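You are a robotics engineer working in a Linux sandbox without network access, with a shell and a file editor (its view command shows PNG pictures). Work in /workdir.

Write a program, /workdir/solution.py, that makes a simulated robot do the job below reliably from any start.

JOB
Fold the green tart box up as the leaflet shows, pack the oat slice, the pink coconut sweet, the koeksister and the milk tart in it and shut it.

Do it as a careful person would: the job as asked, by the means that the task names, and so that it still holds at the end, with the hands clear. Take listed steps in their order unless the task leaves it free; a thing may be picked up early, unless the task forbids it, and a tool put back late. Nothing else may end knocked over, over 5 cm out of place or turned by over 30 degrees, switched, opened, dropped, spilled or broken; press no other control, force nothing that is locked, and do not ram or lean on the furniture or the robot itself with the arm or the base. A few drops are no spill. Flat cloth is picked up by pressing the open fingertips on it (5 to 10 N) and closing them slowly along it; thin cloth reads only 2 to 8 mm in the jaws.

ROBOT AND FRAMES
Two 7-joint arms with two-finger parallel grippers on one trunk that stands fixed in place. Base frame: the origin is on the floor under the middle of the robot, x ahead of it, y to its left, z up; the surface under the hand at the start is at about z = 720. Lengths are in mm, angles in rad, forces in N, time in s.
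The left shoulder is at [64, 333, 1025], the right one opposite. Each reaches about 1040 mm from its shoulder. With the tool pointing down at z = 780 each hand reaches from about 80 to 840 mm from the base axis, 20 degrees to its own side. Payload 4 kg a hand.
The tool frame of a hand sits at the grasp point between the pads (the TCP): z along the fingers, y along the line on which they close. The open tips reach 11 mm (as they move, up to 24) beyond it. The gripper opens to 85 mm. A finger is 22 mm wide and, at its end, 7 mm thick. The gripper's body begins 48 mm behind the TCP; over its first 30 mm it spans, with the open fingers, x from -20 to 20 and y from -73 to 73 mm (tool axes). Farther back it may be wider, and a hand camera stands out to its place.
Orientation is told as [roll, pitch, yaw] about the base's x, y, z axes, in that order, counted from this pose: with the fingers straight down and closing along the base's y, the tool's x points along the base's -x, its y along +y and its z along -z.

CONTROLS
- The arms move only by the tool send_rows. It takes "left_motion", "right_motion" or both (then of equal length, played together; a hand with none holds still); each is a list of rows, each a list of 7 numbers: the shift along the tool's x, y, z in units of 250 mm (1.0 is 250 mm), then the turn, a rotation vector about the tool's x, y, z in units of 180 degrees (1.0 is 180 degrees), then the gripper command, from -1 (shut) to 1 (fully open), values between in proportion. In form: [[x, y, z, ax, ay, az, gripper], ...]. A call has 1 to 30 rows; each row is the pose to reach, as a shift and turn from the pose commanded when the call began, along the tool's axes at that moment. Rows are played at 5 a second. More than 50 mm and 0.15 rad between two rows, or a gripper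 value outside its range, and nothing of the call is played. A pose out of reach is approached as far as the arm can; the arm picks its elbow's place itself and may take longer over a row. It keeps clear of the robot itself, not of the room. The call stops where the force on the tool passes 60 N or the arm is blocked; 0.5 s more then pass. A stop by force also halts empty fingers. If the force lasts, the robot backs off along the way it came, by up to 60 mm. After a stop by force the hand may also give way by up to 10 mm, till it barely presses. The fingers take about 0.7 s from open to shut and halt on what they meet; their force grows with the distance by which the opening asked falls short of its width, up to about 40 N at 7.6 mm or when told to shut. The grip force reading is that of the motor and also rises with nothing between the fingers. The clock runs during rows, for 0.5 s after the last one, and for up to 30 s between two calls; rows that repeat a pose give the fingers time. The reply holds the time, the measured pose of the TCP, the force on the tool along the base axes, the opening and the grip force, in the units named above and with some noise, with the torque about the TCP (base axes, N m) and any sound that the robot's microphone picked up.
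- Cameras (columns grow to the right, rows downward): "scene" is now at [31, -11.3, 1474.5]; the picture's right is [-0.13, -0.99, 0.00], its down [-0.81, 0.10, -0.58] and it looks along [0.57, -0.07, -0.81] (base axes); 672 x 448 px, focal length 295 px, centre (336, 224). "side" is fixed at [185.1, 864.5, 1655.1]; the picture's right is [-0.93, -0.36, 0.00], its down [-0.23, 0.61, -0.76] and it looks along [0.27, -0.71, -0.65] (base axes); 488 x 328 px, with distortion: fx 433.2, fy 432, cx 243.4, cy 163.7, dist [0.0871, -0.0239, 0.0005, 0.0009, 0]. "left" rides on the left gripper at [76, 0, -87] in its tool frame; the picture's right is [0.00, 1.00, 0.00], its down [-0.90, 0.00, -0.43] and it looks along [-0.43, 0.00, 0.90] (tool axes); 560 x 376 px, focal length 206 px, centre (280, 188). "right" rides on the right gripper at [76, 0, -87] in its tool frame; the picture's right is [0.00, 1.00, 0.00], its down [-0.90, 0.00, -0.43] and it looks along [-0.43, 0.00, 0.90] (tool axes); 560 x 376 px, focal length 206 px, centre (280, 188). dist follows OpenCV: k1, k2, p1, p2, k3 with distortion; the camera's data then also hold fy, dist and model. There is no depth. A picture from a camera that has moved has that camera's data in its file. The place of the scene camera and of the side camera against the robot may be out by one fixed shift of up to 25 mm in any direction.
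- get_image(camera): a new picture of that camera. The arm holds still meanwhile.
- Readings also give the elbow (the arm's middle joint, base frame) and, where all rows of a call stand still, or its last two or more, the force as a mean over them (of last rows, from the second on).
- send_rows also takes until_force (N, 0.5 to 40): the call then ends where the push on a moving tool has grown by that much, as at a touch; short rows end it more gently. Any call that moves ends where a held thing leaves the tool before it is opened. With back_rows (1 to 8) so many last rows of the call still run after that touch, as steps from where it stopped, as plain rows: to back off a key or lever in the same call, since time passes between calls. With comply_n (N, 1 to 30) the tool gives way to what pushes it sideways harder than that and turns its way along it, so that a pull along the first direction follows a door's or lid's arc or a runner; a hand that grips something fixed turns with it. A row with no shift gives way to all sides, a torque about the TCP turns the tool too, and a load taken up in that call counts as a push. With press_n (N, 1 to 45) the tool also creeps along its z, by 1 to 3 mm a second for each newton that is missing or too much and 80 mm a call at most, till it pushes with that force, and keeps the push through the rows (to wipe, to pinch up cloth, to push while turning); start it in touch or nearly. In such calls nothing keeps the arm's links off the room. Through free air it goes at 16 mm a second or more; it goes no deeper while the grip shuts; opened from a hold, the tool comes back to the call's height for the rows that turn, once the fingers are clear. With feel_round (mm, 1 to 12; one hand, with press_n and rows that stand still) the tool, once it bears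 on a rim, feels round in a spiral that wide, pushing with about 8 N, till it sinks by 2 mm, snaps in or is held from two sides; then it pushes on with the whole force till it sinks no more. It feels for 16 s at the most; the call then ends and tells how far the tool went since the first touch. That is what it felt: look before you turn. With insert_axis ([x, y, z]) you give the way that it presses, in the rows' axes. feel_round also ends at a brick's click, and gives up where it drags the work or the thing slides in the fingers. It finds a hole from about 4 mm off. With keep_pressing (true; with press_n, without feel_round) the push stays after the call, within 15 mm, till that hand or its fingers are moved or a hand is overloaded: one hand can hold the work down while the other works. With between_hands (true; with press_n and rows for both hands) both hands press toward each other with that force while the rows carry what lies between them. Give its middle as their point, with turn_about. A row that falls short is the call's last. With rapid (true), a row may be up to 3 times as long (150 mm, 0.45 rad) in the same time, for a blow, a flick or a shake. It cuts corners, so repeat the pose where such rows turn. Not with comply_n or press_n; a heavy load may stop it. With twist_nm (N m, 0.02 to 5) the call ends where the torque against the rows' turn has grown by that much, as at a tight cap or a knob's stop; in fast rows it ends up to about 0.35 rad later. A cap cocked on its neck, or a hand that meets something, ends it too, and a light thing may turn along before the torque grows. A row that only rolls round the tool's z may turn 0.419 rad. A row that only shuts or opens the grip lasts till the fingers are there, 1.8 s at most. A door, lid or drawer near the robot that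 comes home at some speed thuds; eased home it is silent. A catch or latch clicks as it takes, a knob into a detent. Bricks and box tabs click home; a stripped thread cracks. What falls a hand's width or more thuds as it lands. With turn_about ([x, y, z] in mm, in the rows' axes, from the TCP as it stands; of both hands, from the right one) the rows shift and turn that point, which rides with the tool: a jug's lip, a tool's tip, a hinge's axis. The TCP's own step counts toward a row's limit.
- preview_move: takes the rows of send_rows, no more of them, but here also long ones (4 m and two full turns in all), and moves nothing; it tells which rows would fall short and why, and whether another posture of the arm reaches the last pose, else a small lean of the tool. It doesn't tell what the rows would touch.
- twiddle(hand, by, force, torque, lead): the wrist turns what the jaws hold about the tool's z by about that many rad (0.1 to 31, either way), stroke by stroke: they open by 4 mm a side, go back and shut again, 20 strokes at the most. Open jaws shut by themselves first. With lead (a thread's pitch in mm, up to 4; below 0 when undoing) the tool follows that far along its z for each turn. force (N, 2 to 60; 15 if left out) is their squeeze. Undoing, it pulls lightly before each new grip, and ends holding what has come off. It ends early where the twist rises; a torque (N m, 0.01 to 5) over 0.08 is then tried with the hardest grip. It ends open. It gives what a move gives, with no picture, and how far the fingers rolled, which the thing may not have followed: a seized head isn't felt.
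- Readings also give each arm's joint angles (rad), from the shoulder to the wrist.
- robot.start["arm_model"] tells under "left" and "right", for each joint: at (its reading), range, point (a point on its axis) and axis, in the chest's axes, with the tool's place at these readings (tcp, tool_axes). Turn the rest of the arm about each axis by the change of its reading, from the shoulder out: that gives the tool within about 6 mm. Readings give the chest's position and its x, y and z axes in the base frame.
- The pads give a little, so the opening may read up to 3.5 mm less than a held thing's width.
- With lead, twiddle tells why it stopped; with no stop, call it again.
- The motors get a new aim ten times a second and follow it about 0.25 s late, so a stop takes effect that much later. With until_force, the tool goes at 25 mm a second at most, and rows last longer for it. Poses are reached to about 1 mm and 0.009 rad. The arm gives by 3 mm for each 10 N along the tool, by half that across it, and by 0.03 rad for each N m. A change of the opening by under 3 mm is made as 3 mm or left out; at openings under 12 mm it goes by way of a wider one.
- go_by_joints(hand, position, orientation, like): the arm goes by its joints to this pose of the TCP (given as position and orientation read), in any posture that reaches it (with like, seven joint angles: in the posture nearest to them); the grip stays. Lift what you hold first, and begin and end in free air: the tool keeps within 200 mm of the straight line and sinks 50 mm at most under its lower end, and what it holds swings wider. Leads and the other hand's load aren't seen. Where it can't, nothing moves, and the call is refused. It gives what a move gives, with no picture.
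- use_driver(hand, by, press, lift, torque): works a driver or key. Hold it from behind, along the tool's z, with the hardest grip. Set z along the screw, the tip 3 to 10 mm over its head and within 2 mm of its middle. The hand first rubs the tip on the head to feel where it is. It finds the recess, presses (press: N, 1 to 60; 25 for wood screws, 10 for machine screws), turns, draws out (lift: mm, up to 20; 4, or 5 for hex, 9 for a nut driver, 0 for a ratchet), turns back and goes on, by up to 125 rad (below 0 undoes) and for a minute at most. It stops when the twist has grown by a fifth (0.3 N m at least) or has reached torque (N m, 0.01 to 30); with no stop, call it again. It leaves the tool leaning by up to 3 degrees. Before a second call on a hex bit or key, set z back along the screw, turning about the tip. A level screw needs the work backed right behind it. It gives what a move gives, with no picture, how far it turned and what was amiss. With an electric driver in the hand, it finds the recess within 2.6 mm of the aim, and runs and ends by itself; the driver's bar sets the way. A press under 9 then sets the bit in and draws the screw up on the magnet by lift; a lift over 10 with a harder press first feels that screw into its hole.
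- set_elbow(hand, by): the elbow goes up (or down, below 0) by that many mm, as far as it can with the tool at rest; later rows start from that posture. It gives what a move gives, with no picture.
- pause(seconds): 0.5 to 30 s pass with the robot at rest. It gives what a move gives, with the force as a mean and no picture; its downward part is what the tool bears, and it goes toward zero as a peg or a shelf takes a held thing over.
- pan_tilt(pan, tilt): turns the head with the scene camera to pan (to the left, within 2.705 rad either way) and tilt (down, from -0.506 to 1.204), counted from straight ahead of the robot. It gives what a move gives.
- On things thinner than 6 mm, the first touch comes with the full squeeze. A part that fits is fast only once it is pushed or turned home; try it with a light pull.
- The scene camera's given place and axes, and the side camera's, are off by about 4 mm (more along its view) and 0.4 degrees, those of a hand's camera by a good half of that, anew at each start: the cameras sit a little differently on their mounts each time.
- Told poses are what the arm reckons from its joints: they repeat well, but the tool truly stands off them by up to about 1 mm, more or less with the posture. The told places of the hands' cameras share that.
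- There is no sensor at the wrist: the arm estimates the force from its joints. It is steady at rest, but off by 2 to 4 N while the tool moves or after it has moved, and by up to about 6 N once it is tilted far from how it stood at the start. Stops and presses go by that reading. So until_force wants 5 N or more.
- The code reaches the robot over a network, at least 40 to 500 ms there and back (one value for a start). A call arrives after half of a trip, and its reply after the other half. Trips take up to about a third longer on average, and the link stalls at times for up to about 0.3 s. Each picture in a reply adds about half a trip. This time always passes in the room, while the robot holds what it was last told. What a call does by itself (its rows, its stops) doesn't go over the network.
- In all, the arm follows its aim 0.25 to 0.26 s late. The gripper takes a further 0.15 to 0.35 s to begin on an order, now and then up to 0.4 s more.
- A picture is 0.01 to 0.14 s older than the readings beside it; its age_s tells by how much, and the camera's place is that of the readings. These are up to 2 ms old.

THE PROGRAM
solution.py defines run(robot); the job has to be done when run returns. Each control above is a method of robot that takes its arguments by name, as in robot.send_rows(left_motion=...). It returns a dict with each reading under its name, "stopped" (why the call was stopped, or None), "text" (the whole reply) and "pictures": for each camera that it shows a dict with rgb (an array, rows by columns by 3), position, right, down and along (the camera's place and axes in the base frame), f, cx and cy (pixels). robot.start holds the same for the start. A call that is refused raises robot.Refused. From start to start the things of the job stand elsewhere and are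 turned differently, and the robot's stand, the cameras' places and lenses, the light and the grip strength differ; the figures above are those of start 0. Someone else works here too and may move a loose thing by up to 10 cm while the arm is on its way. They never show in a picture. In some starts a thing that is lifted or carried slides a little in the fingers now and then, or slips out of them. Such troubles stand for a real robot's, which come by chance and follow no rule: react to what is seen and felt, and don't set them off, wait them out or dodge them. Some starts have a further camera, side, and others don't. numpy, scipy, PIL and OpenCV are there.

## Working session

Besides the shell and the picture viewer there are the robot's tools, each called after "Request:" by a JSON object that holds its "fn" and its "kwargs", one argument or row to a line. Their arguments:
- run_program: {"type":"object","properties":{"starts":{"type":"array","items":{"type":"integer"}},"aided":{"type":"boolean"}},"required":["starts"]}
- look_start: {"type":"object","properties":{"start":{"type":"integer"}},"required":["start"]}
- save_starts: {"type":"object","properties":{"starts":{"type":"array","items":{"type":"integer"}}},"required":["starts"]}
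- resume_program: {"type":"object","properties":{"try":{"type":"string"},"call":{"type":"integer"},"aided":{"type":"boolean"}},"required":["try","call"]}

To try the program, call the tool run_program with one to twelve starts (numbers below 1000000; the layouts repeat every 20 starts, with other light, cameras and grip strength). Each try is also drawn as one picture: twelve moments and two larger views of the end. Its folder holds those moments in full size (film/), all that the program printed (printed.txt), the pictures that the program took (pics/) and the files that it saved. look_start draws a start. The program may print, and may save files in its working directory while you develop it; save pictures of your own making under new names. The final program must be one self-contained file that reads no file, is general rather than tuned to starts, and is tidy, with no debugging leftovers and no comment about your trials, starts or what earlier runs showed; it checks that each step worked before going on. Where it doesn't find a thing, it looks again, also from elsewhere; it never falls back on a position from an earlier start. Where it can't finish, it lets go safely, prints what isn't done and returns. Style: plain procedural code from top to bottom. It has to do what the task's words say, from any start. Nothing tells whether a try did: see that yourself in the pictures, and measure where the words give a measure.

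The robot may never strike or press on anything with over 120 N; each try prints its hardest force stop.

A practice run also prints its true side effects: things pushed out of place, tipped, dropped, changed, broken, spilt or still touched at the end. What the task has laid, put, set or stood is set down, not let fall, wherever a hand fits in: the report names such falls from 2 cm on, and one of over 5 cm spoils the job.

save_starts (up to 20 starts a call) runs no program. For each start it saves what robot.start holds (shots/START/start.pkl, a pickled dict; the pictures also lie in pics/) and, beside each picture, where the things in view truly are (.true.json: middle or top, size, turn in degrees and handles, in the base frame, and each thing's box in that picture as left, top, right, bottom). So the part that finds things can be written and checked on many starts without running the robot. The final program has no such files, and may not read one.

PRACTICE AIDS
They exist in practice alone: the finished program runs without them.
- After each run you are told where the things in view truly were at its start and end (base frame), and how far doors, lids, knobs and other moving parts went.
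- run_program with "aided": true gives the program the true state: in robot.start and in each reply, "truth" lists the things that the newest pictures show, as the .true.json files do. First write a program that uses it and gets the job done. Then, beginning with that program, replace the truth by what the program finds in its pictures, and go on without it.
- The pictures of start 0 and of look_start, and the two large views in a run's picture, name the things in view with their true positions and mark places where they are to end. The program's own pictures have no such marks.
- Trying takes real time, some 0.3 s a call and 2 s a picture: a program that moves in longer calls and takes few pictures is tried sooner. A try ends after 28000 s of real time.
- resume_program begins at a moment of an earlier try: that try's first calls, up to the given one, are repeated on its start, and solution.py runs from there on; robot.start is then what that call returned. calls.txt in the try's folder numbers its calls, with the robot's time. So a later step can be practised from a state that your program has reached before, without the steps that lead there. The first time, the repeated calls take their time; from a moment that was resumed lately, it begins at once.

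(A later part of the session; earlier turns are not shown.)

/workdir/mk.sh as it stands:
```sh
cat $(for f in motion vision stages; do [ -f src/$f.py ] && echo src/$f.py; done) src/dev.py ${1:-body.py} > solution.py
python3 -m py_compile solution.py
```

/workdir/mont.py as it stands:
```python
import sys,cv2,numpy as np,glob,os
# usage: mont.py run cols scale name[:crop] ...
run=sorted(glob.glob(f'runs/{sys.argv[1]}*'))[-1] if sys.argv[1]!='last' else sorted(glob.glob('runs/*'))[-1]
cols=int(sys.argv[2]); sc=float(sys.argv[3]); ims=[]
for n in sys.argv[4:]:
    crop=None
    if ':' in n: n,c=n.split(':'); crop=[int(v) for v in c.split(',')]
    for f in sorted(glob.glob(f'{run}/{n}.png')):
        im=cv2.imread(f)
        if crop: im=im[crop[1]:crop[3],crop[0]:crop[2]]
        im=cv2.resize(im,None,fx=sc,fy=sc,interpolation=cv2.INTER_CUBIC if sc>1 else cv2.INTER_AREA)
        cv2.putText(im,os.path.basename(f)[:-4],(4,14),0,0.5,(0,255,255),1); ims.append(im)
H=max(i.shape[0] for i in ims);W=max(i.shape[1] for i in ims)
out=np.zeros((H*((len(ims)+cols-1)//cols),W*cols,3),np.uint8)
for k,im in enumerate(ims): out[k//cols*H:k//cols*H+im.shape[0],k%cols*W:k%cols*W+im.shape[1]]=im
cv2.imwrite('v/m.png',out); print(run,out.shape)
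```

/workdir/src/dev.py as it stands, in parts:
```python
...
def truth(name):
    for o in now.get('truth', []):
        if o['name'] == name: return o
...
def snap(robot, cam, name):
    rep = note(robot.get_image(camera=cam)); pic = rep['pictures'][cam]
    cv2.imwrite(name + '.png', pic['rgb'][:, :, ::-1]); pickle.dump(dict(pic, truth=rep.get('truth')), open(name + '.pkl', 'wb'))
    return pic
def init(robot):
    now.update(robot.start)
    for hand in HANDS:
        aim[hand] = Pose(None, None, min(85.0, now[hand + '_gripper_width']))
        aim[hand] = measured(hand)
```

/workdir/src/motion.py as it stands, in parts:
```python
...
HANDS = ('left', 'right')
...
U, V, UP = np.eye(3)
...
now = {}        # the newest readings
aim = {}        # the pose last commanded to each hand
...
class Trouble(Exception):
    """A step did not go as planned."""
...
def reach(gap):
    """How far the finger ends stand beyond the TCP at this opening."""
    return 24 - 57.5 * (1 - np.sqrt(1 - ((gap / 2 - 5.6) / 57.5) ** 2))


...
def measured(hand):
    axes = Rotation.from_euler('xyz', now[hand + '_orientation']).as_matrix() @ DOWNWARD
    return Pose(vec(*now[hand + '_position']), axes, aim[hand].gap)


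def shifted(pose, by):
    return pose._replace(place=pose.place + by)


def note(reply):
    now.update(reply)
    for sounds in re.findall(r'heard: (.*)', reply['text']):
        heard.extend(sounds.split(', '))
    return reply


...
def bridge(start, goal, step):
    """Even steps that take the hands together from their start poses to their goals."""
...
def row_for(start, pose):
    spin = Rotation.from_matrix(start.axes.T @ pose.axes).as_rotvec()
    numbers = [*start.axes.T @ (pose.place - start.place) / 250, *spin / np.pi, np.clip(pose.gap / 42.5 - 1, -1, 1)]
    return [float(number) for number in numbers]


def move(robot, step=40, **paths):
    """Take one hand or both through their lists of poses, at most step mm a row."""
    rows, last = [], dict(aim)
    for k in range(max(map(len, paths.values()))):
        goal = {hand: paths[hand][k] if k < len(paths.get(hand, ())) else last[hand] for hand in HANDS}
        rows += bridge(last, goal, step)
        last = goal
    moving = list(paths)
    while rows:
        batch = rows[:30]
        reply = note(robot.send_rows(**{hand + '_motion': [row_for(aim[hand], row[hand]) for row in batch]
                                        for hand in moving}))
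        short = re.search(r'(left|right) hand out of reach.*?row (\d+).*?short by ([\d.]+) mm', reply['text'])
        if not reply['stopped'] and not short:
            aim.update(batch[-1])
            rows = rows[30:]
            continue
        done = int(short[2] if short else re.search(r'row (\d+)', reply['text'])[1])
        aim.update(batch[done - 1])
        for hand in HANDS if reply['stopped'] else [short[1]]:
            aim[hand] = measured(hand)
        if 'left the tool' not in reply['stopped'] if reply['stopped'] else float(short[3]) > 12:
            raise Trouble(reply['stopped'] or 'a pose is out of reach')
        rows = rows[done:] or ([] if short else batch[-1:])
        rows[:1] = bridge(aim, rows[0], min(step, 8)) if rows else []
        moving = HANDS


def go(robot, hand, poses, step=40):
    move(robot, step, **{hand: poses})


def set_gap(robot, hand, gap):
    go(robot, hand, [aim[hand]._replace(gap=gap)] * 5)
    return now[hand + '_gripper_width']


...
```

Request:
{"fn": "run_program", "kwargs": {
  "starts": [0,18,5,13,9,6],
  "aided": true
}}

```text
start 0: the program did not end by itself; ended at 36693 s after 44423 calls; force stops 0; side effects: none; picture: runs/049_start0/film.png
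truly, at the start (base frame, mm): green tart box middle [600.0, -29.0, 721.0], turned 0.0 degrees; oat slice middle [558.0, -349.0, 739.0], turned -110.0 degrees; green tart box inside top [600.0, -27.0, 723.0], turned 0.0 degrees; pink coconut sweet middle [494.0, -332.0, 740.0], turned -98.0 degrees; koeksister middle [619.0, -366.0, 740.0], turned -101.0 degrees; milk tart middle [687.0, -385.0, 740.0], turned -105.0 degrees; green tart box left side middle [483.0, -29.0, 721.0], turned to 0.0 degrees (shut 90.0, open 0.0); green tart box left back ear middle [483.0, 93.0, 721.0], turned to 0.0 degrees (shut 90.0, open 0.0); green tart box left front ear middle [483.0, -151.0, 721.0], turned to -0.0 degrees (shut 90.0, open 0.0); cake board middle [592.0, -359.0, 725.0], turned -105.0 degrees; green tart box back wall middle [600.0, 93.0, 721.0], turned to -0.0 degrees (shut 90.0, open 0.0); green tart box left lid wing middle [493.0, 214.0, 721.0], turned to 0.0 degrees (shut 90.0, open 0.0); green tart box front wall middle [600.0, -151.0, 721.0], turned to -0.0 degrees (shut 90.0, open 0.0); green tart box inner wall middle [600.0, -208.0, 721.0], turned to 0.0 degrees (shut 90.0, open 0.0); green tart box wall top middle [600.0, -180.0, 721.0], turned to -0.0 degrees (shut 90.0, open 0.0); right curtain middle [257.0, -535.0, 1430.0], slid to 480.9 (shut 0.0, open 566.0)
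truly, at the end (base frame, mm): green tart box middle [600.0, -29.0, 721.0], turned 0.0 degrees; oat slice middle [558.0, -349.0, 739.0], turned -110.0 degrees; green tart box inside top [600.0, -27.0, 723.0], turned 0.0 degrees; pink coconut sweet middle [494.0, -332.0, 740.0], turned -98.0 degrees; koeksister middle [619.0, -366.0, 740.0], turned -101.0 degrees; milk tart middle [687.0, -385.0, 740.0], turned -105.0 degrees; green tart box right side middle [717.0, -29.0, 721.0], turned to 0.0 degrees (shut 90.0, open 0.0); green tart box lid flap middle [600.0, 323.0, 721.0], turned to 0.0 degrees (shut 90.0, open 0.0); green tart box back wall middle [600.0, 93.0, 721.0], turned to -0.0 degrees (shut 90.0, open 0.0); green tart box left lid wing middle [493.0, 214.0, 721.0], turned to 0.0 degrees (shut 90.0, open 0.0); green tart box left side middle [483.0, -29.0, 721.0], turned to 0.0 degrees (shut 90.0, open 0.0); green tart box front wall middle [600.0, -151.0, 721.0], turned to -0.0 degrees (shut 90.0, open 0.0); green tart box right back ear middle [717.0, 93.0, 721.0], turned to 0.0 degrees (shut 90.0, open 0.0); green tart box lid middle [600.0, 210.0, 721.0], turned to 0.0 degrees (shut 90.0, open 0.0); green tart box wall top middle [600.0, -180.0, 721.0], turned to -0.0 degrees (shut 90.0, open 0.0); green tart box right front ear middle [717.0, -151.0, 721.0], turned to -0.0 degrees (shut 90.0, open 0.0)
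truly, parts that move: green tart box left side turns from 90 (shut) to 0 (open) degrees: 0 at the start, 0 to 0 on the way, 0 at the end; green tart box left back ear turns from 90 (shut) to 0 (open) degrees: 0 at the start, 0 to 0 on the way, 0 at the end; green tart box left front ear turns from 90 (shut) to 0 (open) degrees: -0 at the start, -0 to -0 on the way, -0 at the end; green tart box back wall turns from 90 (shut) to 0 (open) degrees: -0 at the start, -0 to -0 on the way, -0 at the end; green tart box left lid wing turns from 90 (shut) to 0 (open) degrees: 0 at the start, 0 to 0 on the way, 0 at the end; green tart box front wall turns from 90 (shut) to 0 (open) degrees: -0 at the start, -0 to -0 on the way, -0 at the end; green tart box inner wall turns from 90 (shut) to 0 (open) degrees: 0 at the start, 0 to 0 on the way, 0 at the end; green tart box wall top turns from 90 (shut) to 0 (open) degrees: -0 at the start, -0 to -0 on the way, -0 at the end
hed as far as the arm can: row 1 (row 1: joint 7 at its end (1 is at the shoulder); short by 8.0 mm and 0.035 rad)
  ! [36680] right hand out of reach, approached as far as the arm can: row 1 (row 1: joint 7 at its end (1 is at the shoulder); short by 8.0 mm and 0.035 rad)
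  ! [36681] right hand out of reach, approached as far as the arm can: row 1 (row 1: joint 7 at its end (1 is at the shoulder); short by 8.0 mm and 0.035 rad)
  ! [36682] right hand out of reach, approached as far as the arm can: row 1 (row 1: joint 7 at its end (1 is at the shoulder); short by 8.0 mm and 0.035 rad)
  ! [36683] right hand out of reach, approached as far as the arm can: row 1 (row 1: joint 7 at its end (1 is at the shoulder); short by 8.0 mm and 0.035 rad)
  ! [36684] right hand out of reach, approached as far as the arm can: row 1 (row 1: joint 7 at its end (1 is at the shoulder); short by 8.0 mm and 0.035 rad)
  ! [36684] right hand out of reach, approached as far as the arm can: row 1 (row 1: joint 7 at its end (1 is at the shoulder); short by 8.0 mm and 0.035 rad)
  ! [36685] right hand out of reach, approached as far as the arm can: row 1 (row 1: joint 7 at its end (1 is at the shoulder); short by 8.0 mm and 0.035 rad)
  ! [36686] right hand out of reach, approached as far as the arm can: row 1 (row 1: joint 7 at its end (1 is at the shoulder); short by 8.0 mm and 0.035 rad)
  ! [36687] right hand out of reach, approached as far as the arm can: row 1 (row 1: joint 7 at its end (1 is at the shoulder); short by 8.0 mm and 0.035 rad)
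  ! [36688] right hand out of reach, approached as far as the arm can: row 1 (row 1: joint 7 at its end (1 is at the shoulder); short by 8.0 mm and 0.035 rad)
  ! [36688] right hand out of reach, approached as far as the arm can: row 1 (row 1: joint 7 at its end (1 is at the shoulder); short by 8.0 mm and 0.035 rad)
  ! [36689] right hand out of reach, approached as far as the arm can: row 1 (row 1: joint 7 at its end (1 is at the shoulder); short by 8.0 mm and 0.035 rad)
  ! [36690] right hand out of reach, approached as far as the arm can: row 1 (row 1: joint 7 at its end (1 is at the shoulder); short by 8.0 mm and 0.035 rad)
  ! [36691] right hand out of reach, approached as far as the arm can: row 1 (row 1: joint 7 at its end (1 is at the shoulder); short by 8.0 mm and 0.035 rad)
  ! [36692] right hand out of reach, approached as far as the arm can: row 1 (row 1: joint 7 at its end (1 is at the shoulder); short by 8.0 mm and 0.035 rad)

start 18: the program crashed; ended at 22 s after 11 calls; force stops 0; side effects: none; picture: runs/049_start18/film.png
truly, at the start (base frame, mm): green tart box middle [600.0, -29.0, 721.0], turned 0.0 degrees; oat slice middle [554.0, -343.0, 739.0], turned -103.0 degrees; green tart box inside top [600.0, -27.0, 723.0], turned 0.0 degrees; pink coconut sweet middle [489.0, -334.0, 740.0], turned -91.0 degrees; koeksister middle [617.0, -352.0, 740.0], turned -94.0 degrees; milk tart middle [687.0, -362.0, 740.0], turned -98.0 degrees; cake board middle [590.0, -348.0, 725.0], turned -98.0 degrees; green tart box left back ear middle [483.0, 93.0, 721.0], turned to 0.0 degrees (shut 90.0, open 0.0); green tart box left side middle [483.0, -29.0, 721.0], turned to 0.0 degrees (shut 90.0, open 0.0); green tart box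 inner wall middle [600.0, -208.0, 721.0], turned to 0.0 degrees (shut 90.0, open 0.0); green tart box left lid wing middle [493.0, 214.0, 721.0], turned to 0.0 degrees (shut 90.0, open 0.0); green tart box left front ear middle [483.0, -151.0, 721.0], turned to -0.0 degrees (shut 90.0, open 0.0); green tart box wall top middle [600.0, -180.0, 721.0], turned to -0.0 degrees (shut 90.0, open 0.0); green tart box back wall middle [600.0, 94.0, 721.0], turned to -0.0 degrees (shut 90.0, open 0.0); green tart box front wall middle [600.0, -151.0, 721.0], turned to -0.0 degrees (shut 90.0, open 0.0); green tart box lid middle [600.0, 211.0, 721.0], turned to 0.0 degrees (shut 90.0, open 0.0)
truly, at the end (base frame, mm): green tart box middle [600.0, -29.0, 721.0], turned 0.0 degrees; oat slice middle [554.0, -343.0, 739.0], turned -103.0 degrees; green tart box inside top [600.0, -27.0, 723.0], turned 0.0 degrees; pink coconut sweet middle [489.0, -334.0, 740.0], turned -91.0 degrees; koeksister middle [617.0, -352.0, 740.0], turned -94.0 degrees; milk tart middle [687.0, -362.0, 740.0], turned -98.0 degrees; green tart box right side middle [717.0, -29.0, 721.0], turned to 0.0 degrees (shut 90.0, open 0.0); green tart box lid flap middle [600.0, 323.0, 721.0], turned to 0.0 degrees (shut 90.0, open 0.0); green tart box front wall middle [600.0, -151.0, 721.0], turned to -0.0 degrees (shut 90.0, open 0.0); green tart box left lid wing middle [493.0, 214.0, 721.0], turned to 0.0 degrees (shut 90.0, open 0.0); green tart box wall top middle [600.0, -180.0, 721.0], turned to -0.0 degrees (shut 90.0, open 0.0); green tart box left side middle [483.0, -29.0, 721.0], turned to 0.0 degrees (shut 90.0, open 0.0); green tart box back wall middle [600.0, 94.0, 721.0], turned to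 -0.0 degrees (shut 90.0, open 0.0); green tart box right front ear middle [717.0, -151.0, 721.0], turned to -0.0 degrees (shut 90.0, open 0.0); green tart box lid middle [600.0, 211.0, 721.0], turned to 0.0 degrees (shut 90.0, open 0.0); green tart box inner wall middle [600.0, -208.0, 721.0], turned to 0.0 degrees (shut 90.0, open 0.0)
truly, parts that move: green tart box left back ear turns from 90 (shut) to 0 (open) degrees: 0 at the start, 0 to 0 on the way, 0 at the end; green tart box left side turns from 90 (shut) to 0 (open) degrees: 0 at the start, 0 to 0 on the way, 0 at the end; green tart box inner wall turns from 90 (shut) to 0 (open) degrees: 0 at the start, 0 to 0 on the way, 0 at the end; green tart box left lid wing turns from 90 (shut) to 0 (open) degrees: 0 at the start, 0 to 0 on the way, 0 at the end; green tart box left front ear turns from 90 (shut) to 0 (open) degrees: -0 at the start, -0 to -0 on the way, -0 at the end; green tart box wall top turns from 90 (shut) to 0 (open) degrees: -0 at the start, -0 to -0 on the way, -0 at the end; green tart box back wall turns from 90 (shut) to 0 (open) degrees: -0 at the start, -0 to -0 on the way, -0 at the end; green tart box front wall turns from 90 (shut) to 0 (open) degrees: -0 at the start, -0 to -0 on the way, -0 at the end
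0.97 614.0 -34.0 0
  ! [22] right hand out of reach, approached as far as the arm can: row 9 (row 9: joint 7 at its end (1 is at the shoulder); short by 34.0 mm and 0.0 rad)
Traceback (most recent call last):
  File "solution.py", line 363, in run
    go(robot, h, [at((u, v, z), tool(yaw), 85)]); snap(robot, h, f'{h}{k}')
    ~~^^^^^^^^^^^^^^^^^^^^^^^^^^^^^^^^^^^^^^^^^^
  File "solution.py", line 132, in go
    move(robot, step, **{hand: poses})
    ~~~~^^^^^^^^^^^^^^^^^^^^^^^^^^^^^^
  File "solution.py", line 125, in move
    raise Trouble(reply['stopped'] or 'a pose is out of reach')
<run_path>.Trouble: a pose is out of reach

start 5: the program crashed; ended at 20 s after 11 calls; force stops 0; side effects: none; picture: runs/049_start5/film.png
truly, at the start (base frame, mm): green tart box middle [600.0, -29.0, 721.0], turned 0.0 degrees; oat slice middle [551.0, -349.0, 739.0], turned -99.0 degrees; green tart box inside top [600.0, -27.0, 723.0], turned 0.0 degrees; pink coconut sweet middle [486.0, -345.0, 740.0], turned -87.0 degrees; koeksister middle [615.0, -354.0, 740.0], turned -90.0 degrees; milk tart middle [685.0, -359.0, 740.0], turned -94.0 degrees; cake board middle [587.0, -352.0, 725.0], turned -94.0 degrees; green tart box left side middle [483.0, -29.0, 721.0], turned to 0.0 degrees (shut 90.0, open 0.0); green tart box left back ear middle [483.0, 93.0, 721.0], turned to 0.0 degrees (shut 90.0, open 0.0); green tart box left front ear middle [483.0, -151.0, 721.0], turned to -0.0 degrees (shut 90.0, open 0.0); green tart box inner wall middle [600.0, -208.0, 721.0], turned to 0.0 degrees (shut 90.0, open 0.0); green tart box left lid wing middle [493.0, 214.0, 721.0], turned to 0.0 degrees (shut 90.0, open 0.0); green tart box wall top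 middle [600.0, -180.0, 721.0], turned to -0.0 degrees (shut 90.0, open 0.0); green tart box back wall middle [600.0, 93.0, 721.0], turned to -0.0 degrees (shut 90.0, open 0.0); green tart box front wall middle [600.0, -151.0, 721.0], turned to -0.0 degrees (shut 90.0, open 0.0); green tart box lid middle [600.0, 210.0, 721.0], turned to 0.0 degrees (shut 90.0, open 0.0)
truly, at the end (base frame, mm): green tart box middle [600.0, -29.0, 721.0], turned 0.0 degrees; oat slice middle [551.0, -349.0, 739.0], turned -99.0 degrees; green tart box inside top [600.0, -27.0, 723.0], turned 0.0 degrees; pink coconut sweet middle [486.0, -345.0, 740.0], turned -87.0 degrees; koeksister middle [615.0, -354.0, 740.0], turned -90.0 degrees; milk tart middle [685.0, -359.0, 740.0], turned -94.0 degrees; green tart box lid flap middle [600.0, 323.0, 721.0], turned to 0.0 degrees (shut 90.0, open 0.0); green tart box right side middle [717.0, -29.0, 721.0], turned to 0.0 degrees (shut 90.0, open 0.0); green tart box front wall middle [600.0, -151.0, 721.0], turned to -0.0 degrees (shut 90.0, open 0.0); green tart box left lid wing middle [493.0, 214.0, 721.0], turned to 0.0 degrees (shut 90.0, open 0.0); green tart box wall top middle [600.0, -180.0, 721.0], turned to -0.0 degrees (shut 90.0, open 0.0); green tart box left side middle [483.0, -29.0, 721.0], turned to 0.0 degrees (shut 90.0, open 0.0); green tart box back wall middle [600.0, 93.0, 721.0], turned to -0.0 degrees (shut 90.0, open 0.0); green tart box right front ear middle [717.0, -151.0, 721.0], turned to -0.0 degrees (shut 90.0, open 0.0); green tart box lid middle [600.0, 210.0, 721.0], turned to 0.0 degrees (shut 90.0, open 0.0); green tart box inner wall middle [600.0, -208.0, 721.0], turned to 0.0 degrees (shut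 90.0, open 0.0)
truly, parts that move: green tart box left side turns from 90 (shut) to 0 (open) degrees: 0 at the start, 0 to 0 on the way, 0 at the end; green tart box left back ear turns from 90 (shut) to 0 (open) degrees: 0 at the start, 0 to 0 on the way, 0 at the end; green tart box left front ear turns from 90 (shut) to 0 (open) degrees: -0 at the start, -0 to -0 on the way, -0 at the end; green tart box inner wall turns from 90 (shut) to 0 (open) degrees: 0 at the start, 0 to 0 on the way, 0 at the end; green tart box left lid wing turns from 90 (shut) to 0 (open) degrees: 0 at the start, 0 to 0 on the way, 0 at the end; green tart box wall top turns from 90 (shut) to 0 (open) degrees: -0 at the start, -0 to -0 on the way, -0 at the end; green tart box back wall turns from 90 (shut) to 0 (open) degrees: -0 at the start, -0 to -0 on the way, -0 at the end; green tart box front wall turns from 90 (shut) to 0 (open) degrees: -0 at the start, -0 to -0 on the way, -0 at the end
0.89 614.0 -30.0 0
  ! [20] right hand out of reach, approached as far as the arm can: row 9 (row 9: joint 6, 7 at its end (1 is at the shoulder); short by 38.0 mm and 0.0 rad)
Traceback (most recent call last):
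  File "solution.py", line 363, in run
    go(robot, h, [at((u, v, z), tool(yaw), 85)]); snap(robot, h, f'{h}{k}')
    ~~^^^^^^^^^^^^^^^^^^^^^^^^^^^^^^^^^^^^^^^^^^
  File "solution.py", line 132, in go
    move(robot, step, **{hand: poses})
    ~~~~^^^^^^^^^^^^^^^^^^^^^^^^^^^^^^
  File "solution.py", line 125, in move
    raise Trouble(reply['stopped'] or 'a pose is out of reach')
<run_path>.Trouble: a pose is out of reach

start 13: the program crashed; ended at 20 s after 11 calls; force stops 0; side effects: none; picture: runs/049_start13/film.png
truly, at the start (base frame, mm): green tart box middle [600.0, -29.0, 721.0], turned 0.0 degrees; oat slice middle [550.0, -367.0, 739.0], turned -96.0 degrees; green tart box inside top [600.0, -27.0, 723.0], turned 0.0 degrees; pink coconut sweet middle [484.0, -366.0, 740.0], turned -84.0 degrees; koeksister middle [614.0, -367.0, 740.0], turned -87.0 degrees; milk tart middle [684.0, -368.0, 740.0], turned -91.0 degrees; cake board middle [586.0, -367.0, 725.0], turned -91.0 degrees; green tart box left side middle [483.0, -29.0, 721.0], turned to 0.0 degrees (shut 90.0, open 0.0); green tart box left back ear middle [483.0, 93.0, 721.0], turned to 0.0 degrees (shut 90.0, open 0.0); green tart box inner wall middle [600.0, -208.0, 721.0], turned to 0.0 degrees (shut 90.0, open 0.0); green tart box left front ear middle [483.0, -151.0, 721.0], turned to -0.0 degrees (shut 90.0, open 0.0); green tart box wall top middle [600.0, -180.0, 721.0], turned to -0.0 degrees (shut 90.0, open 0.0); green tart box left lid wing middle [493.0, 214.0, 721.0], turned to 0.0 degrees (shut 90.0, open 0.0); green tart box back wall middle [600.0, 93.0, 721.0], turned to -0.0 degrees (shut 90.0, open 0.0); green tart box front wall middle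 [600.0, -151.0, 721.0], turned to -0.0 degrees (shut 90.0, open 0.0); green tart box right front ear middle [717.0, -151.0, 721.0], turned to -0.0 degrees (shut 90.0, open 0.0)
truly, at the end (base frame, mm): green tart box middle [600.0, -29.0, 721.0], turned 0.0 degrees; oat slice middle [550.0, -367.0, 739.0], turned -96.0 degrees; green tart box inside top [600.0, -27.0, 723.0], turned 0.0 degrees; pink coconut sweet middle [484.0, -366.0, 740.0], turned -84.0 degrees; koeksister middle [614.0, -367.0, 740.0], turned -87.0 degrees; milk tart middle [684.0, -368.0, 740.0], turned -91.0 degrees; green tart box lid flap middle [600.0, 323.0, 721.0], turned to 0.0 degrees (shut 90.0, open 0.0); green tart box left side middle [483.0, -29.0, 721.0], turned to 0.0 degrees (shut 90.0, open 0.0); green tart box left lid wing middle [493.0, 214.0, 721.0], turned to 0.0 degrees (shut 90.0, open 0.0); green tart box back wall middle [600.0, 93.0, 721.0], turned to -0.0 degrees (shut 90.0, open 0.0); green tart box front wall middle [600.0, -151.0, 721.0], turned to -0.0 degrees (shut 90.0, open 0.0); green tart box right side middle [717.0, -29.0, 721.0], turned to 0.0 degrees (shut 90.0, open 0.0); green tart box left back ear middle [483.0, 93.0, 721.0], turned to 0.0 degrees (shut 90.0, open 0.0); green tart box lid middle [600.0, 210.0, 721.0], turned to 0.0 degrees (shut 90.0, open 0.0); green tart box wall top middle [600.0, -180.0, 721.0], turned to -0.0 degrees (shut 90.0, open 0.0); green tart box left front ear middle [483.0, -151.0, 721.0], turned to -0.0 degrees (shut 90.0, open 0.0)
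truly, parts that move: green tart box left side turns from 90 (shut) to 0 (open) degrees: 0 at the start, 0 to 0 on the way, 0 at the end; green tart box left back ear turns from 90 (shut) to 0 (open) degrees: 0 at the start, 0 to 0 on the way, 0 at the end; green tart box inner wall turns from 90 (shut) to 0 (open) degrees: 0 at the start, 0 to 0 on the way, 0 at the end; green tart box left front ear turns from 90 (shut) to 0 (open) degrees: -0 at the start, -0 to -0 on the way, -0 at the end; green tart box wall top turns from 90 (shut) to 0 (open) degrees: -0 at the start, -0 to -0 on the way, -0 at the end; green tart box left lid wing turns from 90 (shut) to 0 (open) degrees: 0 at the start, 0 to 0 on the way, 0 at the end; green tart box back wall turns from 90 (shut) to 0 (open) degrees: -0 at the start, -0 to -0 on the way, -0 at the end; green tart box front wall turns from 90 (shut) to 0 (open) degrees: -0 at the start, -0 to -0 on the way, -0 at the end
0.89 578.0 -26.0 0
  ! [20] right hand out of reach, approached as far as the arm can: row 9 (row 9: joint 7 at its end (1 is at the shoulder); short by 18.0 mm and 0.0 rad)
Traceback (most recent call last):
  File "solution.py", line 363, in run
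    go(robot, h, [at((u, v, z), tool(yaw), 85)]); snap(robot, h, f'{h}{k}')
    ~~^^^^^^^^^^^^^^^^^^^^^^^^^^^^^^^^^^^^^^^^^^
  File "solution.py", line 132, in go
    move(robot, step, **{hand: poses})
    ~~~~^^^^^^^^^^^^^^^^^^^^^^^^^^^^^^
  File "solution.py", line 125, in move
    raise Trouble(reply['stopped'] or 'a pose is out of reach')
<run_path>.Trouble: a pose is out of reach

start 9: the program crashed; ended at 22 s after 11 calls; force stops 0; side effects: none; picture: runs/049_start9/film.png
truly, at the start (base frame, mm): green tart box middle [600.0, -29.0, 721.0], turned 0.0 degrees; oat slice middle [562.0, -363.0, 739.0], turned -91.0 degrees; green tart box inside top [600.0, -27.0, 723.0], turned 0.0 degrees; pink coconut sweet middle [496.0, -368.0, 740.0], turned -79.0 degrees; koeksister middle [626.0, -358.0, 740.0], turned -82.0 degrees; milk tart middle [696.0, -353.0, 740.0], turned -86.0 degrees; green tart box left back ear middle [483.0, 93.0, 721.0], turned to 0.0 degrees (shut 90.0, open 0.0); green tart box left side middle [483.0, -29.0, 721.0], turned to 0.0 degrees (shut 90.0, open 0.0); green tart box left lid wing middle [493.0, 214.0, 721.0], turned to 0.0 degrees (shut 90.0, open 0.0); green tart box left front ear middle [483.0, -151.0, 721.0], turned to -0.0 degrees (shut 90.0, open 0.0); cake board middle [598.0, -360.0, 725.0], turned -86.0 degrees; green tart box back wall middle [600.0, 93.0, 721.0], turned to -0.0 degrees (shut 90.0, open 0.0); green tart box lid middle [600.0, 210.0, 721.0], turned to 0.0 degrees (shut 90.0, open 0.0); right curtain middle [257.0, -535.0, 1430.0], slid to 480.9 (shut 0.0, open 566.0); green tart box front wall middle [600.0, -151.0, 721.0], turned to -0.0 degrees (shut 90.0, open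 0.0); green tart box wall top middle [600.0, -180.0, 721.0], turned to -0.0 degrees (shut 90.0, open 0.0)
truly, at the end (base frame, mm): green tart box middle [600.0, -29.0, 721.0], turned 0.0 degrees; oat slice middle [562.0, -363.0, 739.0], turned -91.0 degrees; green tart box inside top [600.0, -27.0, 723.0], turned 0.0 degrees; pink coconut sweet middle [496.0, -368.0, 740.0], turned -79.0 degrees; koeksister middle [626.0, -358.0, 740.0], turned -82.0 degrees; milk tart middle [696.0, -353.0, 740.0], turned -86.0 degrees; green tart box lid flap middle [600.0, 323.0, 721.0], turned to 0.0 degrees (shut 90.0, open 0.0); green tart box left side middle [483.0, -29.0, 721.0], turned to 0.0 degrees (shut 90.0, open 0.0); green tart box left lid wing middle [493.0, 214.0, 721.0], turned to 0.0 degrees (shut 90.0, open 0.0); green tart box back wall middle [600.0, 93.0, 721.0], turned to -0.0 degrees (shut 90.0, open 0.0); green tart box front wall middle [600.0, -151.0, 721.0], turned to -0.0 degrees (shut 90.0, open 0.0); green tart box right side middle [717.0, -29.0, 721.0], turned to 0.0 degrees (shut 90.0, open 0.0); green tart box wall top middle [600.0, -180.0, 721.0], turned to -0.0 degrees (shut 90.0, open 0.0); green tart box lid middle [600.0, 210.0, 721.0], turned to 0.0 degrees (shut 90.0, open 0.0); green tart box left back ear middle [483.0, 93.0, 721.0], turned to 0.0 degrees (shut 90.0, open 0.0); green tart box left front ear middle [483.0, -151.0, 721.0], turned to -0.0 degrees (shut 90.0, open 0.0)
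truly, parts that move: green tart box left back ear turns from 90 (shut) to 0 (open) degrees: 0 at the start, 0 to 0 on the way, 0 at the end; green tart box left side turns from 90 (shut) to 0 (open) degrees: 0 at the start, 0 to 0 on the way, 0 at the end; green tart box left lid wing turns from 90 (shut) to 0 (open) degrees: 0 at the start, 0 to 0 on the way, 0 at the end; green tart box left front ear turns from 90 (shut) to 0 (open) degrees: -0 at the start, -0 to -0 on the way, -0 at the end; green tart box back wall turns from 90 (shut) to 0 (open) degrees: -0 at the start, -0 to -0 on the way, -0 at the end; green tart box lid turns from 90 (shut) to 0 (open) degrees: 0 at the start, 0 to 0 on the way, 0 at the end; right curtain slides from 0 (shut) to 566 (open) mm: 480.9 at the start, 480.9 to 480.9 on the way, 480.9 at the end; green tart box front wall turns from 90 (shut) to 0 (open) degrees: -0 at the start, -0 to -0 on the way, -0 at the end
0.90 586.0 -18.0 0
  ! [22] right hand out of reach, approached as far as the arm can: row 9 (row 9: joint 6, 7 at its end (1 is at the shoulder); short by 31.0 mm and 0.0 rad)
Traceback (most recent call last):
  File "solution.py", line 363, in run
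    go(robot, h, [at((u, v, z), tool(yaw), 85)]); snap(robot, h, f'{h}{k}')
    ~~^^^^^^^^^^^^^^^^^^^^^^^^^^^^^^^^^^^^^^^^^^
  File "solution.py", line 132, in go
    move(robot, step, **{hand: poses})
    ~~~~^^^^^^^^^^^^^^^^^^^^^^^^^^^^^^
  File "solution.py", line 125, in move
    raise Trouble(reply['stopped'] or 'a pose is out of reach')
<run_path>.Trouble: a pose is out of reach

start 6: the program ran to its end; ended at 141 s after 73 calls; force stops 0; side effects: koeksister broken; picture: runs/049_start6/film.png
truly, at the start (base frame, mm): green tart box middle [600.0, -29.0, 721.0], turned 0.0 degrees; oat slice middle [556.0, -327.0, 739.0], turned -96.0 degrees; green tart box inside top [600.0, -27.0, 723.0], turned 0.0 degrees; pink coconut sweet middle [490.0, -325.0, 740.0], turned -84.0 degrees; koeksister middle [620.0, -328.0, 740.0], turned -87.0 degrees; milk tart middle [690.0, -330.0, 740.0], turned -91.0 degrees; green tart box left back ear middle [483.0, 93.0, 721.0], turned to 0.0 degrees (shut 90.0, open 0.0); green tart box left side middle [483.0, -29.0, 721.0], turned to 0.0 degrees (shut 90.0, open 0.0); cake board middle [592.0, -328.0, 725.0], turned -91.0 degrees; green tart box left lid wing middle [493.0, 214.0, 721.0], turned to 0.0 degrees (shut 90.0, open 0.0); green tart box left front ear middle [483.0, -151.0, 721.0], turned to -0.0 degrees (shut 90.0, open 0.0); green tart box back wall middle [600.0, 94.0, 721.0], turned to -0.0 degrees (shut 90.0, open 0.0); green tart box lid middle [600.0, 211.0, 721.0], turned to 0.0 degrees (shut 90.0, open 0.0); green tart box front wall middle [600.0, -151.0, 721.0], turned to -0.0 degrees (shut 90.0, open 0.0); green tart box inner wall middle [600.0, -208.0, 721.0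], turned to 0.0 degrees (shut 90.0, open 0.0); right curtain middle [257.0, -535.0, 1430.0], slid to 480.9 (shut 0.0, open 566.0)
truly, at the end (base frame, mm): green tart box middle [600.0, -29.0, 721.0], turned 0.0 degrees; oat slice middle [628.0, -71.0, 732.0], turned -90.0 degrees; green tart box inside top [600.0, -27.0, 723.0], turned 0.0 degrees; pink coconut sweet middle [567.0, 21.0, 733.0], turned -91.0 degrees; koeksister middle [620.0, -328.0, 740.0], turned -87.0 degrees; milk tart middle [630.0, 11.0, 733.0], turned -91.0 degrees; cake board middle [592.0, -328.0, 725.0], turned -91.0 degrees; green tart box inner wall middle [600.0, -208.0, 721.0], turned to -0.0 degrees (shut 90.0, open 0.0); green tart box lid flap middle [600.0, 323.0, 721.0], turned to -0.0 degrees (shut 90.0, open 0.0); green tart box left lid wing middle [493.0, 214.0, 721.0], turned to 0.0 degrees (shut 90.0, open 0.0); green tart box wall top middle [600.0, -180.0, 721.0], turned to -0.0 degrees (shut 90.0, open 0.0); green tart box front wall middle [600.0, -151.0, 721.0], turned to 0.0 degrees (shut 90.0, open 0.0); green tart box lid middle [600.0, 211.0, 721.0], turned to -0.0 degrees (shut 90.0, open 0.0); green tart box left front ear middle [483.0, -151.0, 722.0], turned to 0.0 degrees (shut 90.0, open 0.0); green tart box right front ear middle [717.0, -151.0, 722.0], turned to 0.0 degrees (shut 90.0, open 0.0); green tart box right lid wing middle [707.0, 214.0, 721.0], turned to 0.0 degrees (shut 90.0, open 0.0)
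truly, parts that move: green tart box left back ear turns from 90 (shut) to 0 (open) degrees: 0 at the start, 0 to 0 on the way, 0 at the end; green tart box left side turns from 90 (shut) to 0 (open) degrees: 0 at the start, 0 to 0 on the way, 0 at the end; green tart box left lid wing turns from 90 (shut) to 0 (open) degrees: 0 at the start, 0 to 0 on the way, 0 at the end; green tart box left front ear turns from 90 (shut) to 0 (open) degrees: -0 at the start, -0 to -0 on the way, 0 at the end; green tart box back wall turns from 90 (shut) to 0 (open) degrees: -0 at the start, -0 to -0 on the way, 0 at the end; green tart box lid turns from 90 (shut) to 0 (open) degrees: 0 at the start, 0 to 0 on the way, -0 at the end; green tart box front wall turns from 90 (shut) to 0 (open) degrees: -0 at the start, -0 to -0 on the way, 0 at the end; green tart box inner wall turns from 90 (shut) to 0 (open) degrees: 0 at the start, 0 to 0 on the way, -0 at the end
0.90 590.0 -58.0 0
oat  3.4 2.9 42.0 [0. 0. 2.] 0
pink 3.3 3.3 33.9 [0. 0. 2.] 0
  ! [96] stopped in row 5 (right hand): the held thing left the tool; the commanded pose is now the measured one
koek 0.0 0.1 25.5 [  54. -271.  -56.] 0
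milk 1.5 1.2 53.7 [0. 1. 3.] 0
```

```bash
cd /workdir
rm -rf runs/049_start0/printed.txt; sed -n 40,62p runs/049_start6/calls.txt | tr '\n' ';'; python3 mont.py 049_start6 3 1.15 koe0 koe1 koe2 koe3 mil1 packed
```

```text
40 76.0 s get_image;41 78.6 s send_rows;42 80.9 s send_rows;43 82.6 s send_rows;44 86.3 s send_rows;45 86.7 s get_image;46 89.6 s send_rows;47 90.0 s get_image;48 92.0 s send_rows;49 92.5 s get_image;50 95.5 s send_rows;51 96.6 s send_rows;52 100.9 s send_rows;53 101.3 s get_image;54 103.8 s send_rows;55 106.1 s send_rows;56 108.0 s send_rows;57 111.2 s send_rows;58 111.6 s get_image;59 114.2 s send_rows;60 114.6 s get_image;61 116.7 s send_rows;62 117.2 s get_image;runs/049_start6 (864, 1932, 3)
```

View /workdir/v/m.png

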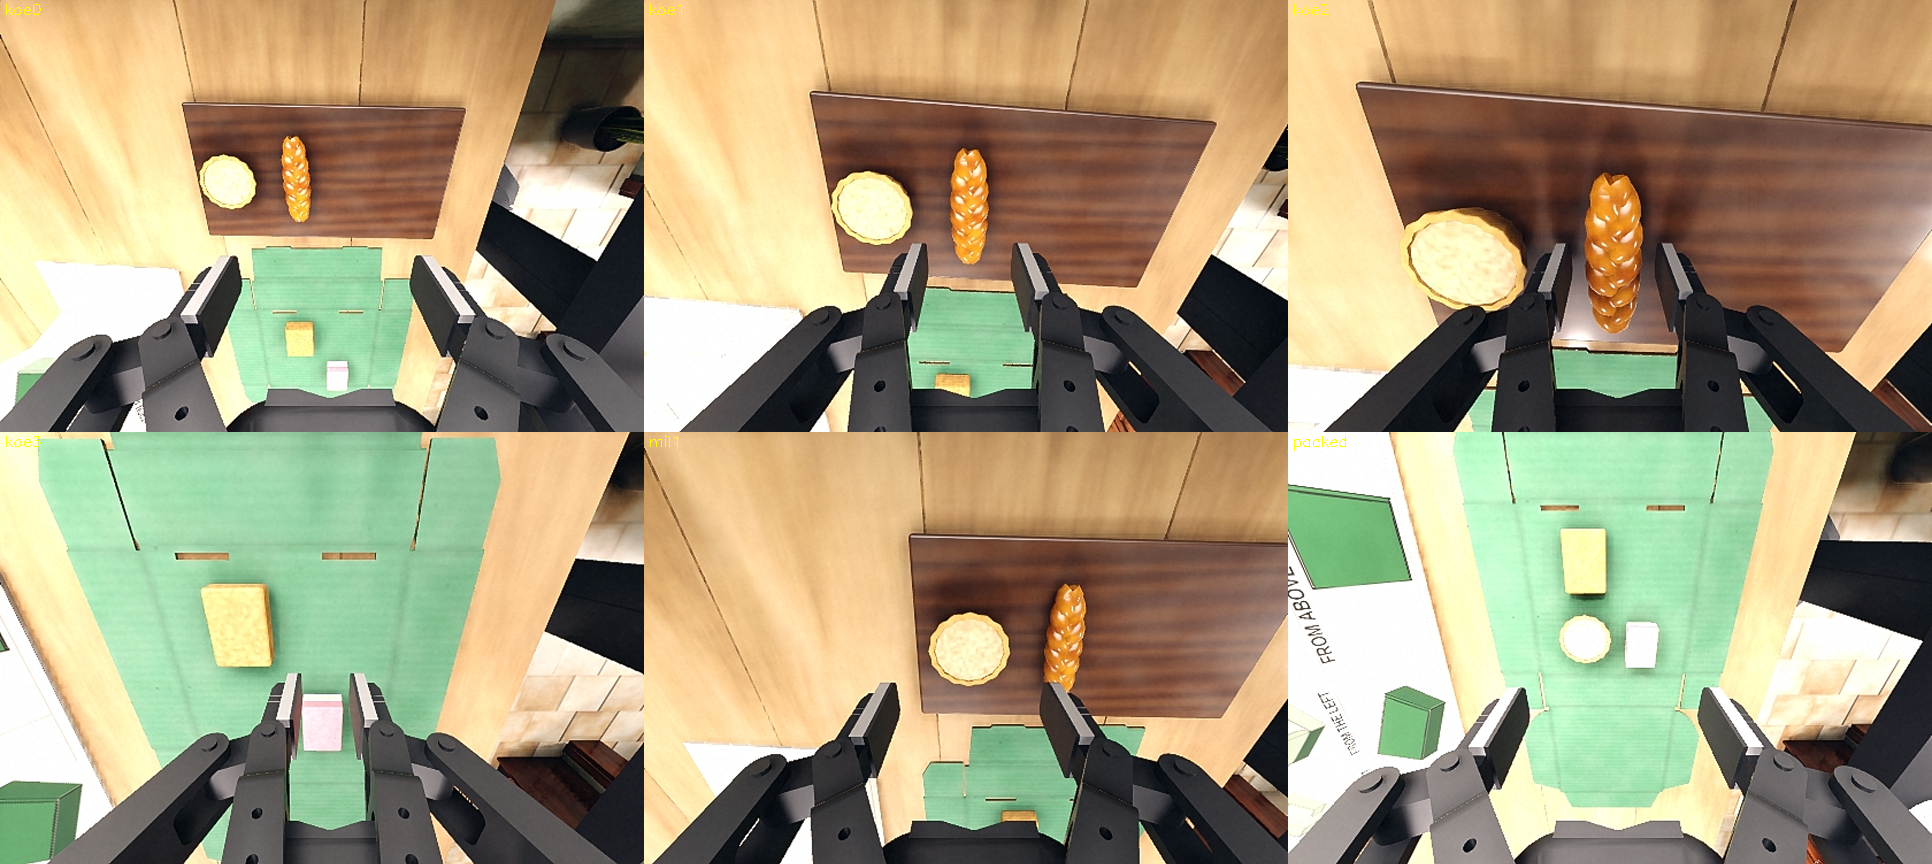

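```bash
cd /workdir && python3 - <<'F'
s=open('src/motion.py').read()
a=s.index("    moving = list(paths)\n"); b=s.index("def go(robot")
s=s[:a]+'''    moving, setbacks = list(paths), 0
    while rows:
        batch = rows[:30]
        reply = note(robot.send_rows(**{hand + '_motion': [row_for(aim[hand], row[hand]) for row in batch]
                                        for hand in moving}))
        stop = reply['stopped']
        short = re.search(r'(left|right) hand out of reach.*?row (\\d+).*?short by ([\\d.]+) mm', reply['text'])
        if not stop and not short:
            aim.update(batch[-1])
            rows = rows[30:]
            continue
        row = re.search(r'row (\\d+)', reply['text'])
        done = min(int(row[1]), len(batch)) if row else len(batch)
        aim.update(batch[done - 1])
        for hand in HANDS if stop else [short[1]]:
            aim[hand] = measured(hand)
        setbacks += 1
        harmless = 'left the tool' in stop if stop else float(short[3]) < 12
        if not harmless or setbacks > 5:
            raise Trouble(stop or 'a pose is out of reach')
        rows = rows[done - 1 if stop else done:]
        if rows:
            rows[:1] = bridge(aim, rows[0], 25)
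        moving = HANDS


'''+s[b:]
open('src/motion.py','w').write(s)
s=open('src/dev.py').read()
s=s.replace("def note(reply):\n","CALLS = [0]\ndef note(reply):\n    CALLS[0] += 1\n    if CALLS[0] > 900: raise SystemExit('watchdog')\n")
open('src/dev.py','w').write(s)
F
cat > body.py <<'F'
def run(robot):
    init(robot); aim['right'] = aim['right']._replace(gap=45)
    def rep(tag): print(tag, f"t{now['t']:.1f} w{now['right_gripper_width']} f{now['right_finger_force']}")
    for g in (36, 31, 27.5):
        set_gap(robot, 'right', g); rep(g)
    p = aim['right']
    go(robot, 'right', [shifted(p, UP*15)], step=5); snap(robot, 'right', 'k1'); rep('lifted'); print(truth('koeksister'))
    go(robot, 'right', [p], step=5)
    for g in (26.5, 25.5):
        set_gap(robot, 'right', 31); rep(31); set_gap(robot, 'right', g); rep(g)
    go(robot, 'right', [shifted(aim['right'], UP*15)], step=5); snap(robot, 'right', 'k2'); rep('lifted'); print(truth('koeksister'))
    go(robot, 'right', [shifted(aim['right'], -UP*15)], step=5); set_gap(robot, 'right', 40)
    note(robot.pan_tilt(pan=1.5, tilt=-0.3)); robot.get_image(camera='scene')
F
sh mk.sh
```

```text
(no output)
```

Request:
{"fn": "resume_program", "kwargs": {
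  "try": "049_start6",
  "call": 49,
  "aided": true
}}

```text
start 6: the program ran to its end; ended at 123 s after 18 calls; force stops 0; side effects: none; picture: runs/050_start6/film.png
truly, at the start (base frame, mm): green tart box middle [600.0, -29.0, 721.0], turned 0.0 degrees; oat slice middle [556.0, -327.0, 739.0], turned -96.0 degrees; green tart box inside top [600.0, -27.0, 723.0], turned 0.0 degrees; pink coconut sweet middle [490.0, -325.0, 740.0], turned -84.0 degrees; koeksister middle [620.0, -328.0, 740.0], turned -87.0 degrees; milk tart middle [690.0, -330.0, 740.0], turned -91.0 degrees; green tart box left back ear middle [483.0, 93.0, 721.0], turned to 0.0 degrees (shut 90.0, open 0.0); green tart box left side middle [483.0, -29.0, 721.0], turned to 0.0 degrees (shut 90.0, open 0.0); cake board middle [592.0, -328.0, 725.0], turned -91.0 degrees; green tart box left lid wing middle [493.0, 214.0, 721.0], turned to 0.0 degrees (shut 90.0, open 0.0); green tart box left front ear middle [483.0, -151.0, 721.0], turned to -0.0 degrees (shut 90.0, open 0.0); green tart box back wall middle [600.0, 94.0, 721.0], turned to -0.0 degrees (shut 90.0, open 0.0); green tart box lid middle [600.0, 211.0, 721.0], turned to 0.0 degrees (shut 90.0, open 0.0); green tart box front wall middle [600.0, -151.0, 721.0], turned to -0.0 degrees (shut 90.0, open 0.0); green tart box inner wall middle [600.0, -208.0, 721.0], turned to 0.0 degrees (shut 90.0, open 0.0); right curtain middle [257.0, -535.0, 1430.0], slid to 480.9 (shut 0.0, open 566.0)
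truly, at the end (base frame, mm): green tart box middle [600.0, -29.0, 721.0], turned 0.0 degrees; oat slice middle [628.0, -71.0, 732.0], turned -90.0 degrees; green tart box inside top [600.0, -27.0, 723.0], turned 0.0 degrees; pink coconut sweet middle [568.0, 21.0, 733.0], turned -90.0 degrees; koeksister middle [619.0, -328.0, 740.0], turned -87.0 degrees; milk tart middle [690.0, -330.0, 740.0], turned -91.0 degrees; cake board middle [592.0, -328.0, 725.0], turned -91.0 degrees; green tart box inner wall middle [600.0, -208.0, 722.0], turned to -0.0 degrees (shut 90.0, open 0.0); green tart box wall top middle [600.0, -180.0, 721.0], turned to -0.0 degrees (shut 90.0, open 0.0); green tart box front wall middle [600.0, -151.0, 721.0], turned to 0.0 degrees (shut 90.0, open 0.0); green tart box right front ear middle [717.0, -151.0, 721.0], turned to 0.0 degrees (shut 90.0, open 0.0); green tart box left front ear middle [483.0, -151.0, 721.0], turned to 0.0 degrees (shut 90.0, open 0.0); green tart box lid flap middle [600.0, 323.0, 721.0], turned to 0.0 degrees (shut 90.0, open 0.0); green tart box left lid wing middle [493.0, 214.0, 721.0], turned to 0.0 degrees (shut 90.0, open 0.0); green tart box lid middle [600.0, 211.0, 721.0], turned to -0.0 degrees (shut 90.0, open 0.0); green tart box right side middle [717.0, -29.0, 721.0], turned to 0.0 degrees (shut 90.0, open 0.0)
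truly, parts that move: green tart box left back ear turns from 90 (shut) to 0 (open) degrees: 0 at the start, 0 to 0 on the way, 0 at the end; green tart box left side turns from 90 (shut) to 0 (open) degrees: 0 at the start, 0 to 0 on the way, 0 at the end; green tart box left lid wing turns from 90 (shut) to 0 (open) degrees: 0 at the start, 0 to 0 on the way, 0 at the end; green tart box left front ear turns from 90 (shut) to 0 (open) degrees: -0 at the start, -0 to -0 on the way, 0 at the end; green tart box back wall turns from 90 (shut) to 0 (open) degrees: -0 at the start, -0 to -0 on the way, 0 at the end; green tart box lid turns from 90 (shut) to 0 (open) degrees: 0 at the start, 0 to 0 on the way, -0 at the end; green tart box front wall turns from 90 (shut) to 0 (open) degrees: -0 at the start, -0 to -0 on the way, 0 at the end; green tart box inner wall turns from 90 (shut) to 0 (open) degrees: 0 at the start, 0 to 0 on the way, -0 at the end
36 t95.0 w36.0 f0.1
31 t97.1 w30.9 f0.1
  ! [99] stopped in row 5 (right hand): the held thing left the tool; the commanded pose is now the measured one
27.5 t100.4 w27.6 f0.0
lifted t101.9 w27.6 f0.0
{'name': 'koeksister', 'centre': [620.0, -328.0, 740.0], 'size': [86.0, 29.0, 20.0], 'yaw': -87.0, 'tilt': 0, 'foot_top_z': [730.0, 750.0]}
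31 t105.8 w30.9 f0.2
26.5 t107.8 w27.3 f0.9
31 t109.9 w31.2 f0.1
  ! [112] stopped in row 5 (right hand): the held thing left the tool; the commanded pose is now the measured one
25.5 t113.4 w26.1 f0.0
lifted t115.0 w26.1 f0.0
{'name': 'koeksister', 'centre': [620.0, -329.0, 754.0], 'size': [86.0, 29.0, 20.0], 'yaw': -87.0, 'tilt': 1, 'foot_top_z': [744.0, 764.0]}
```

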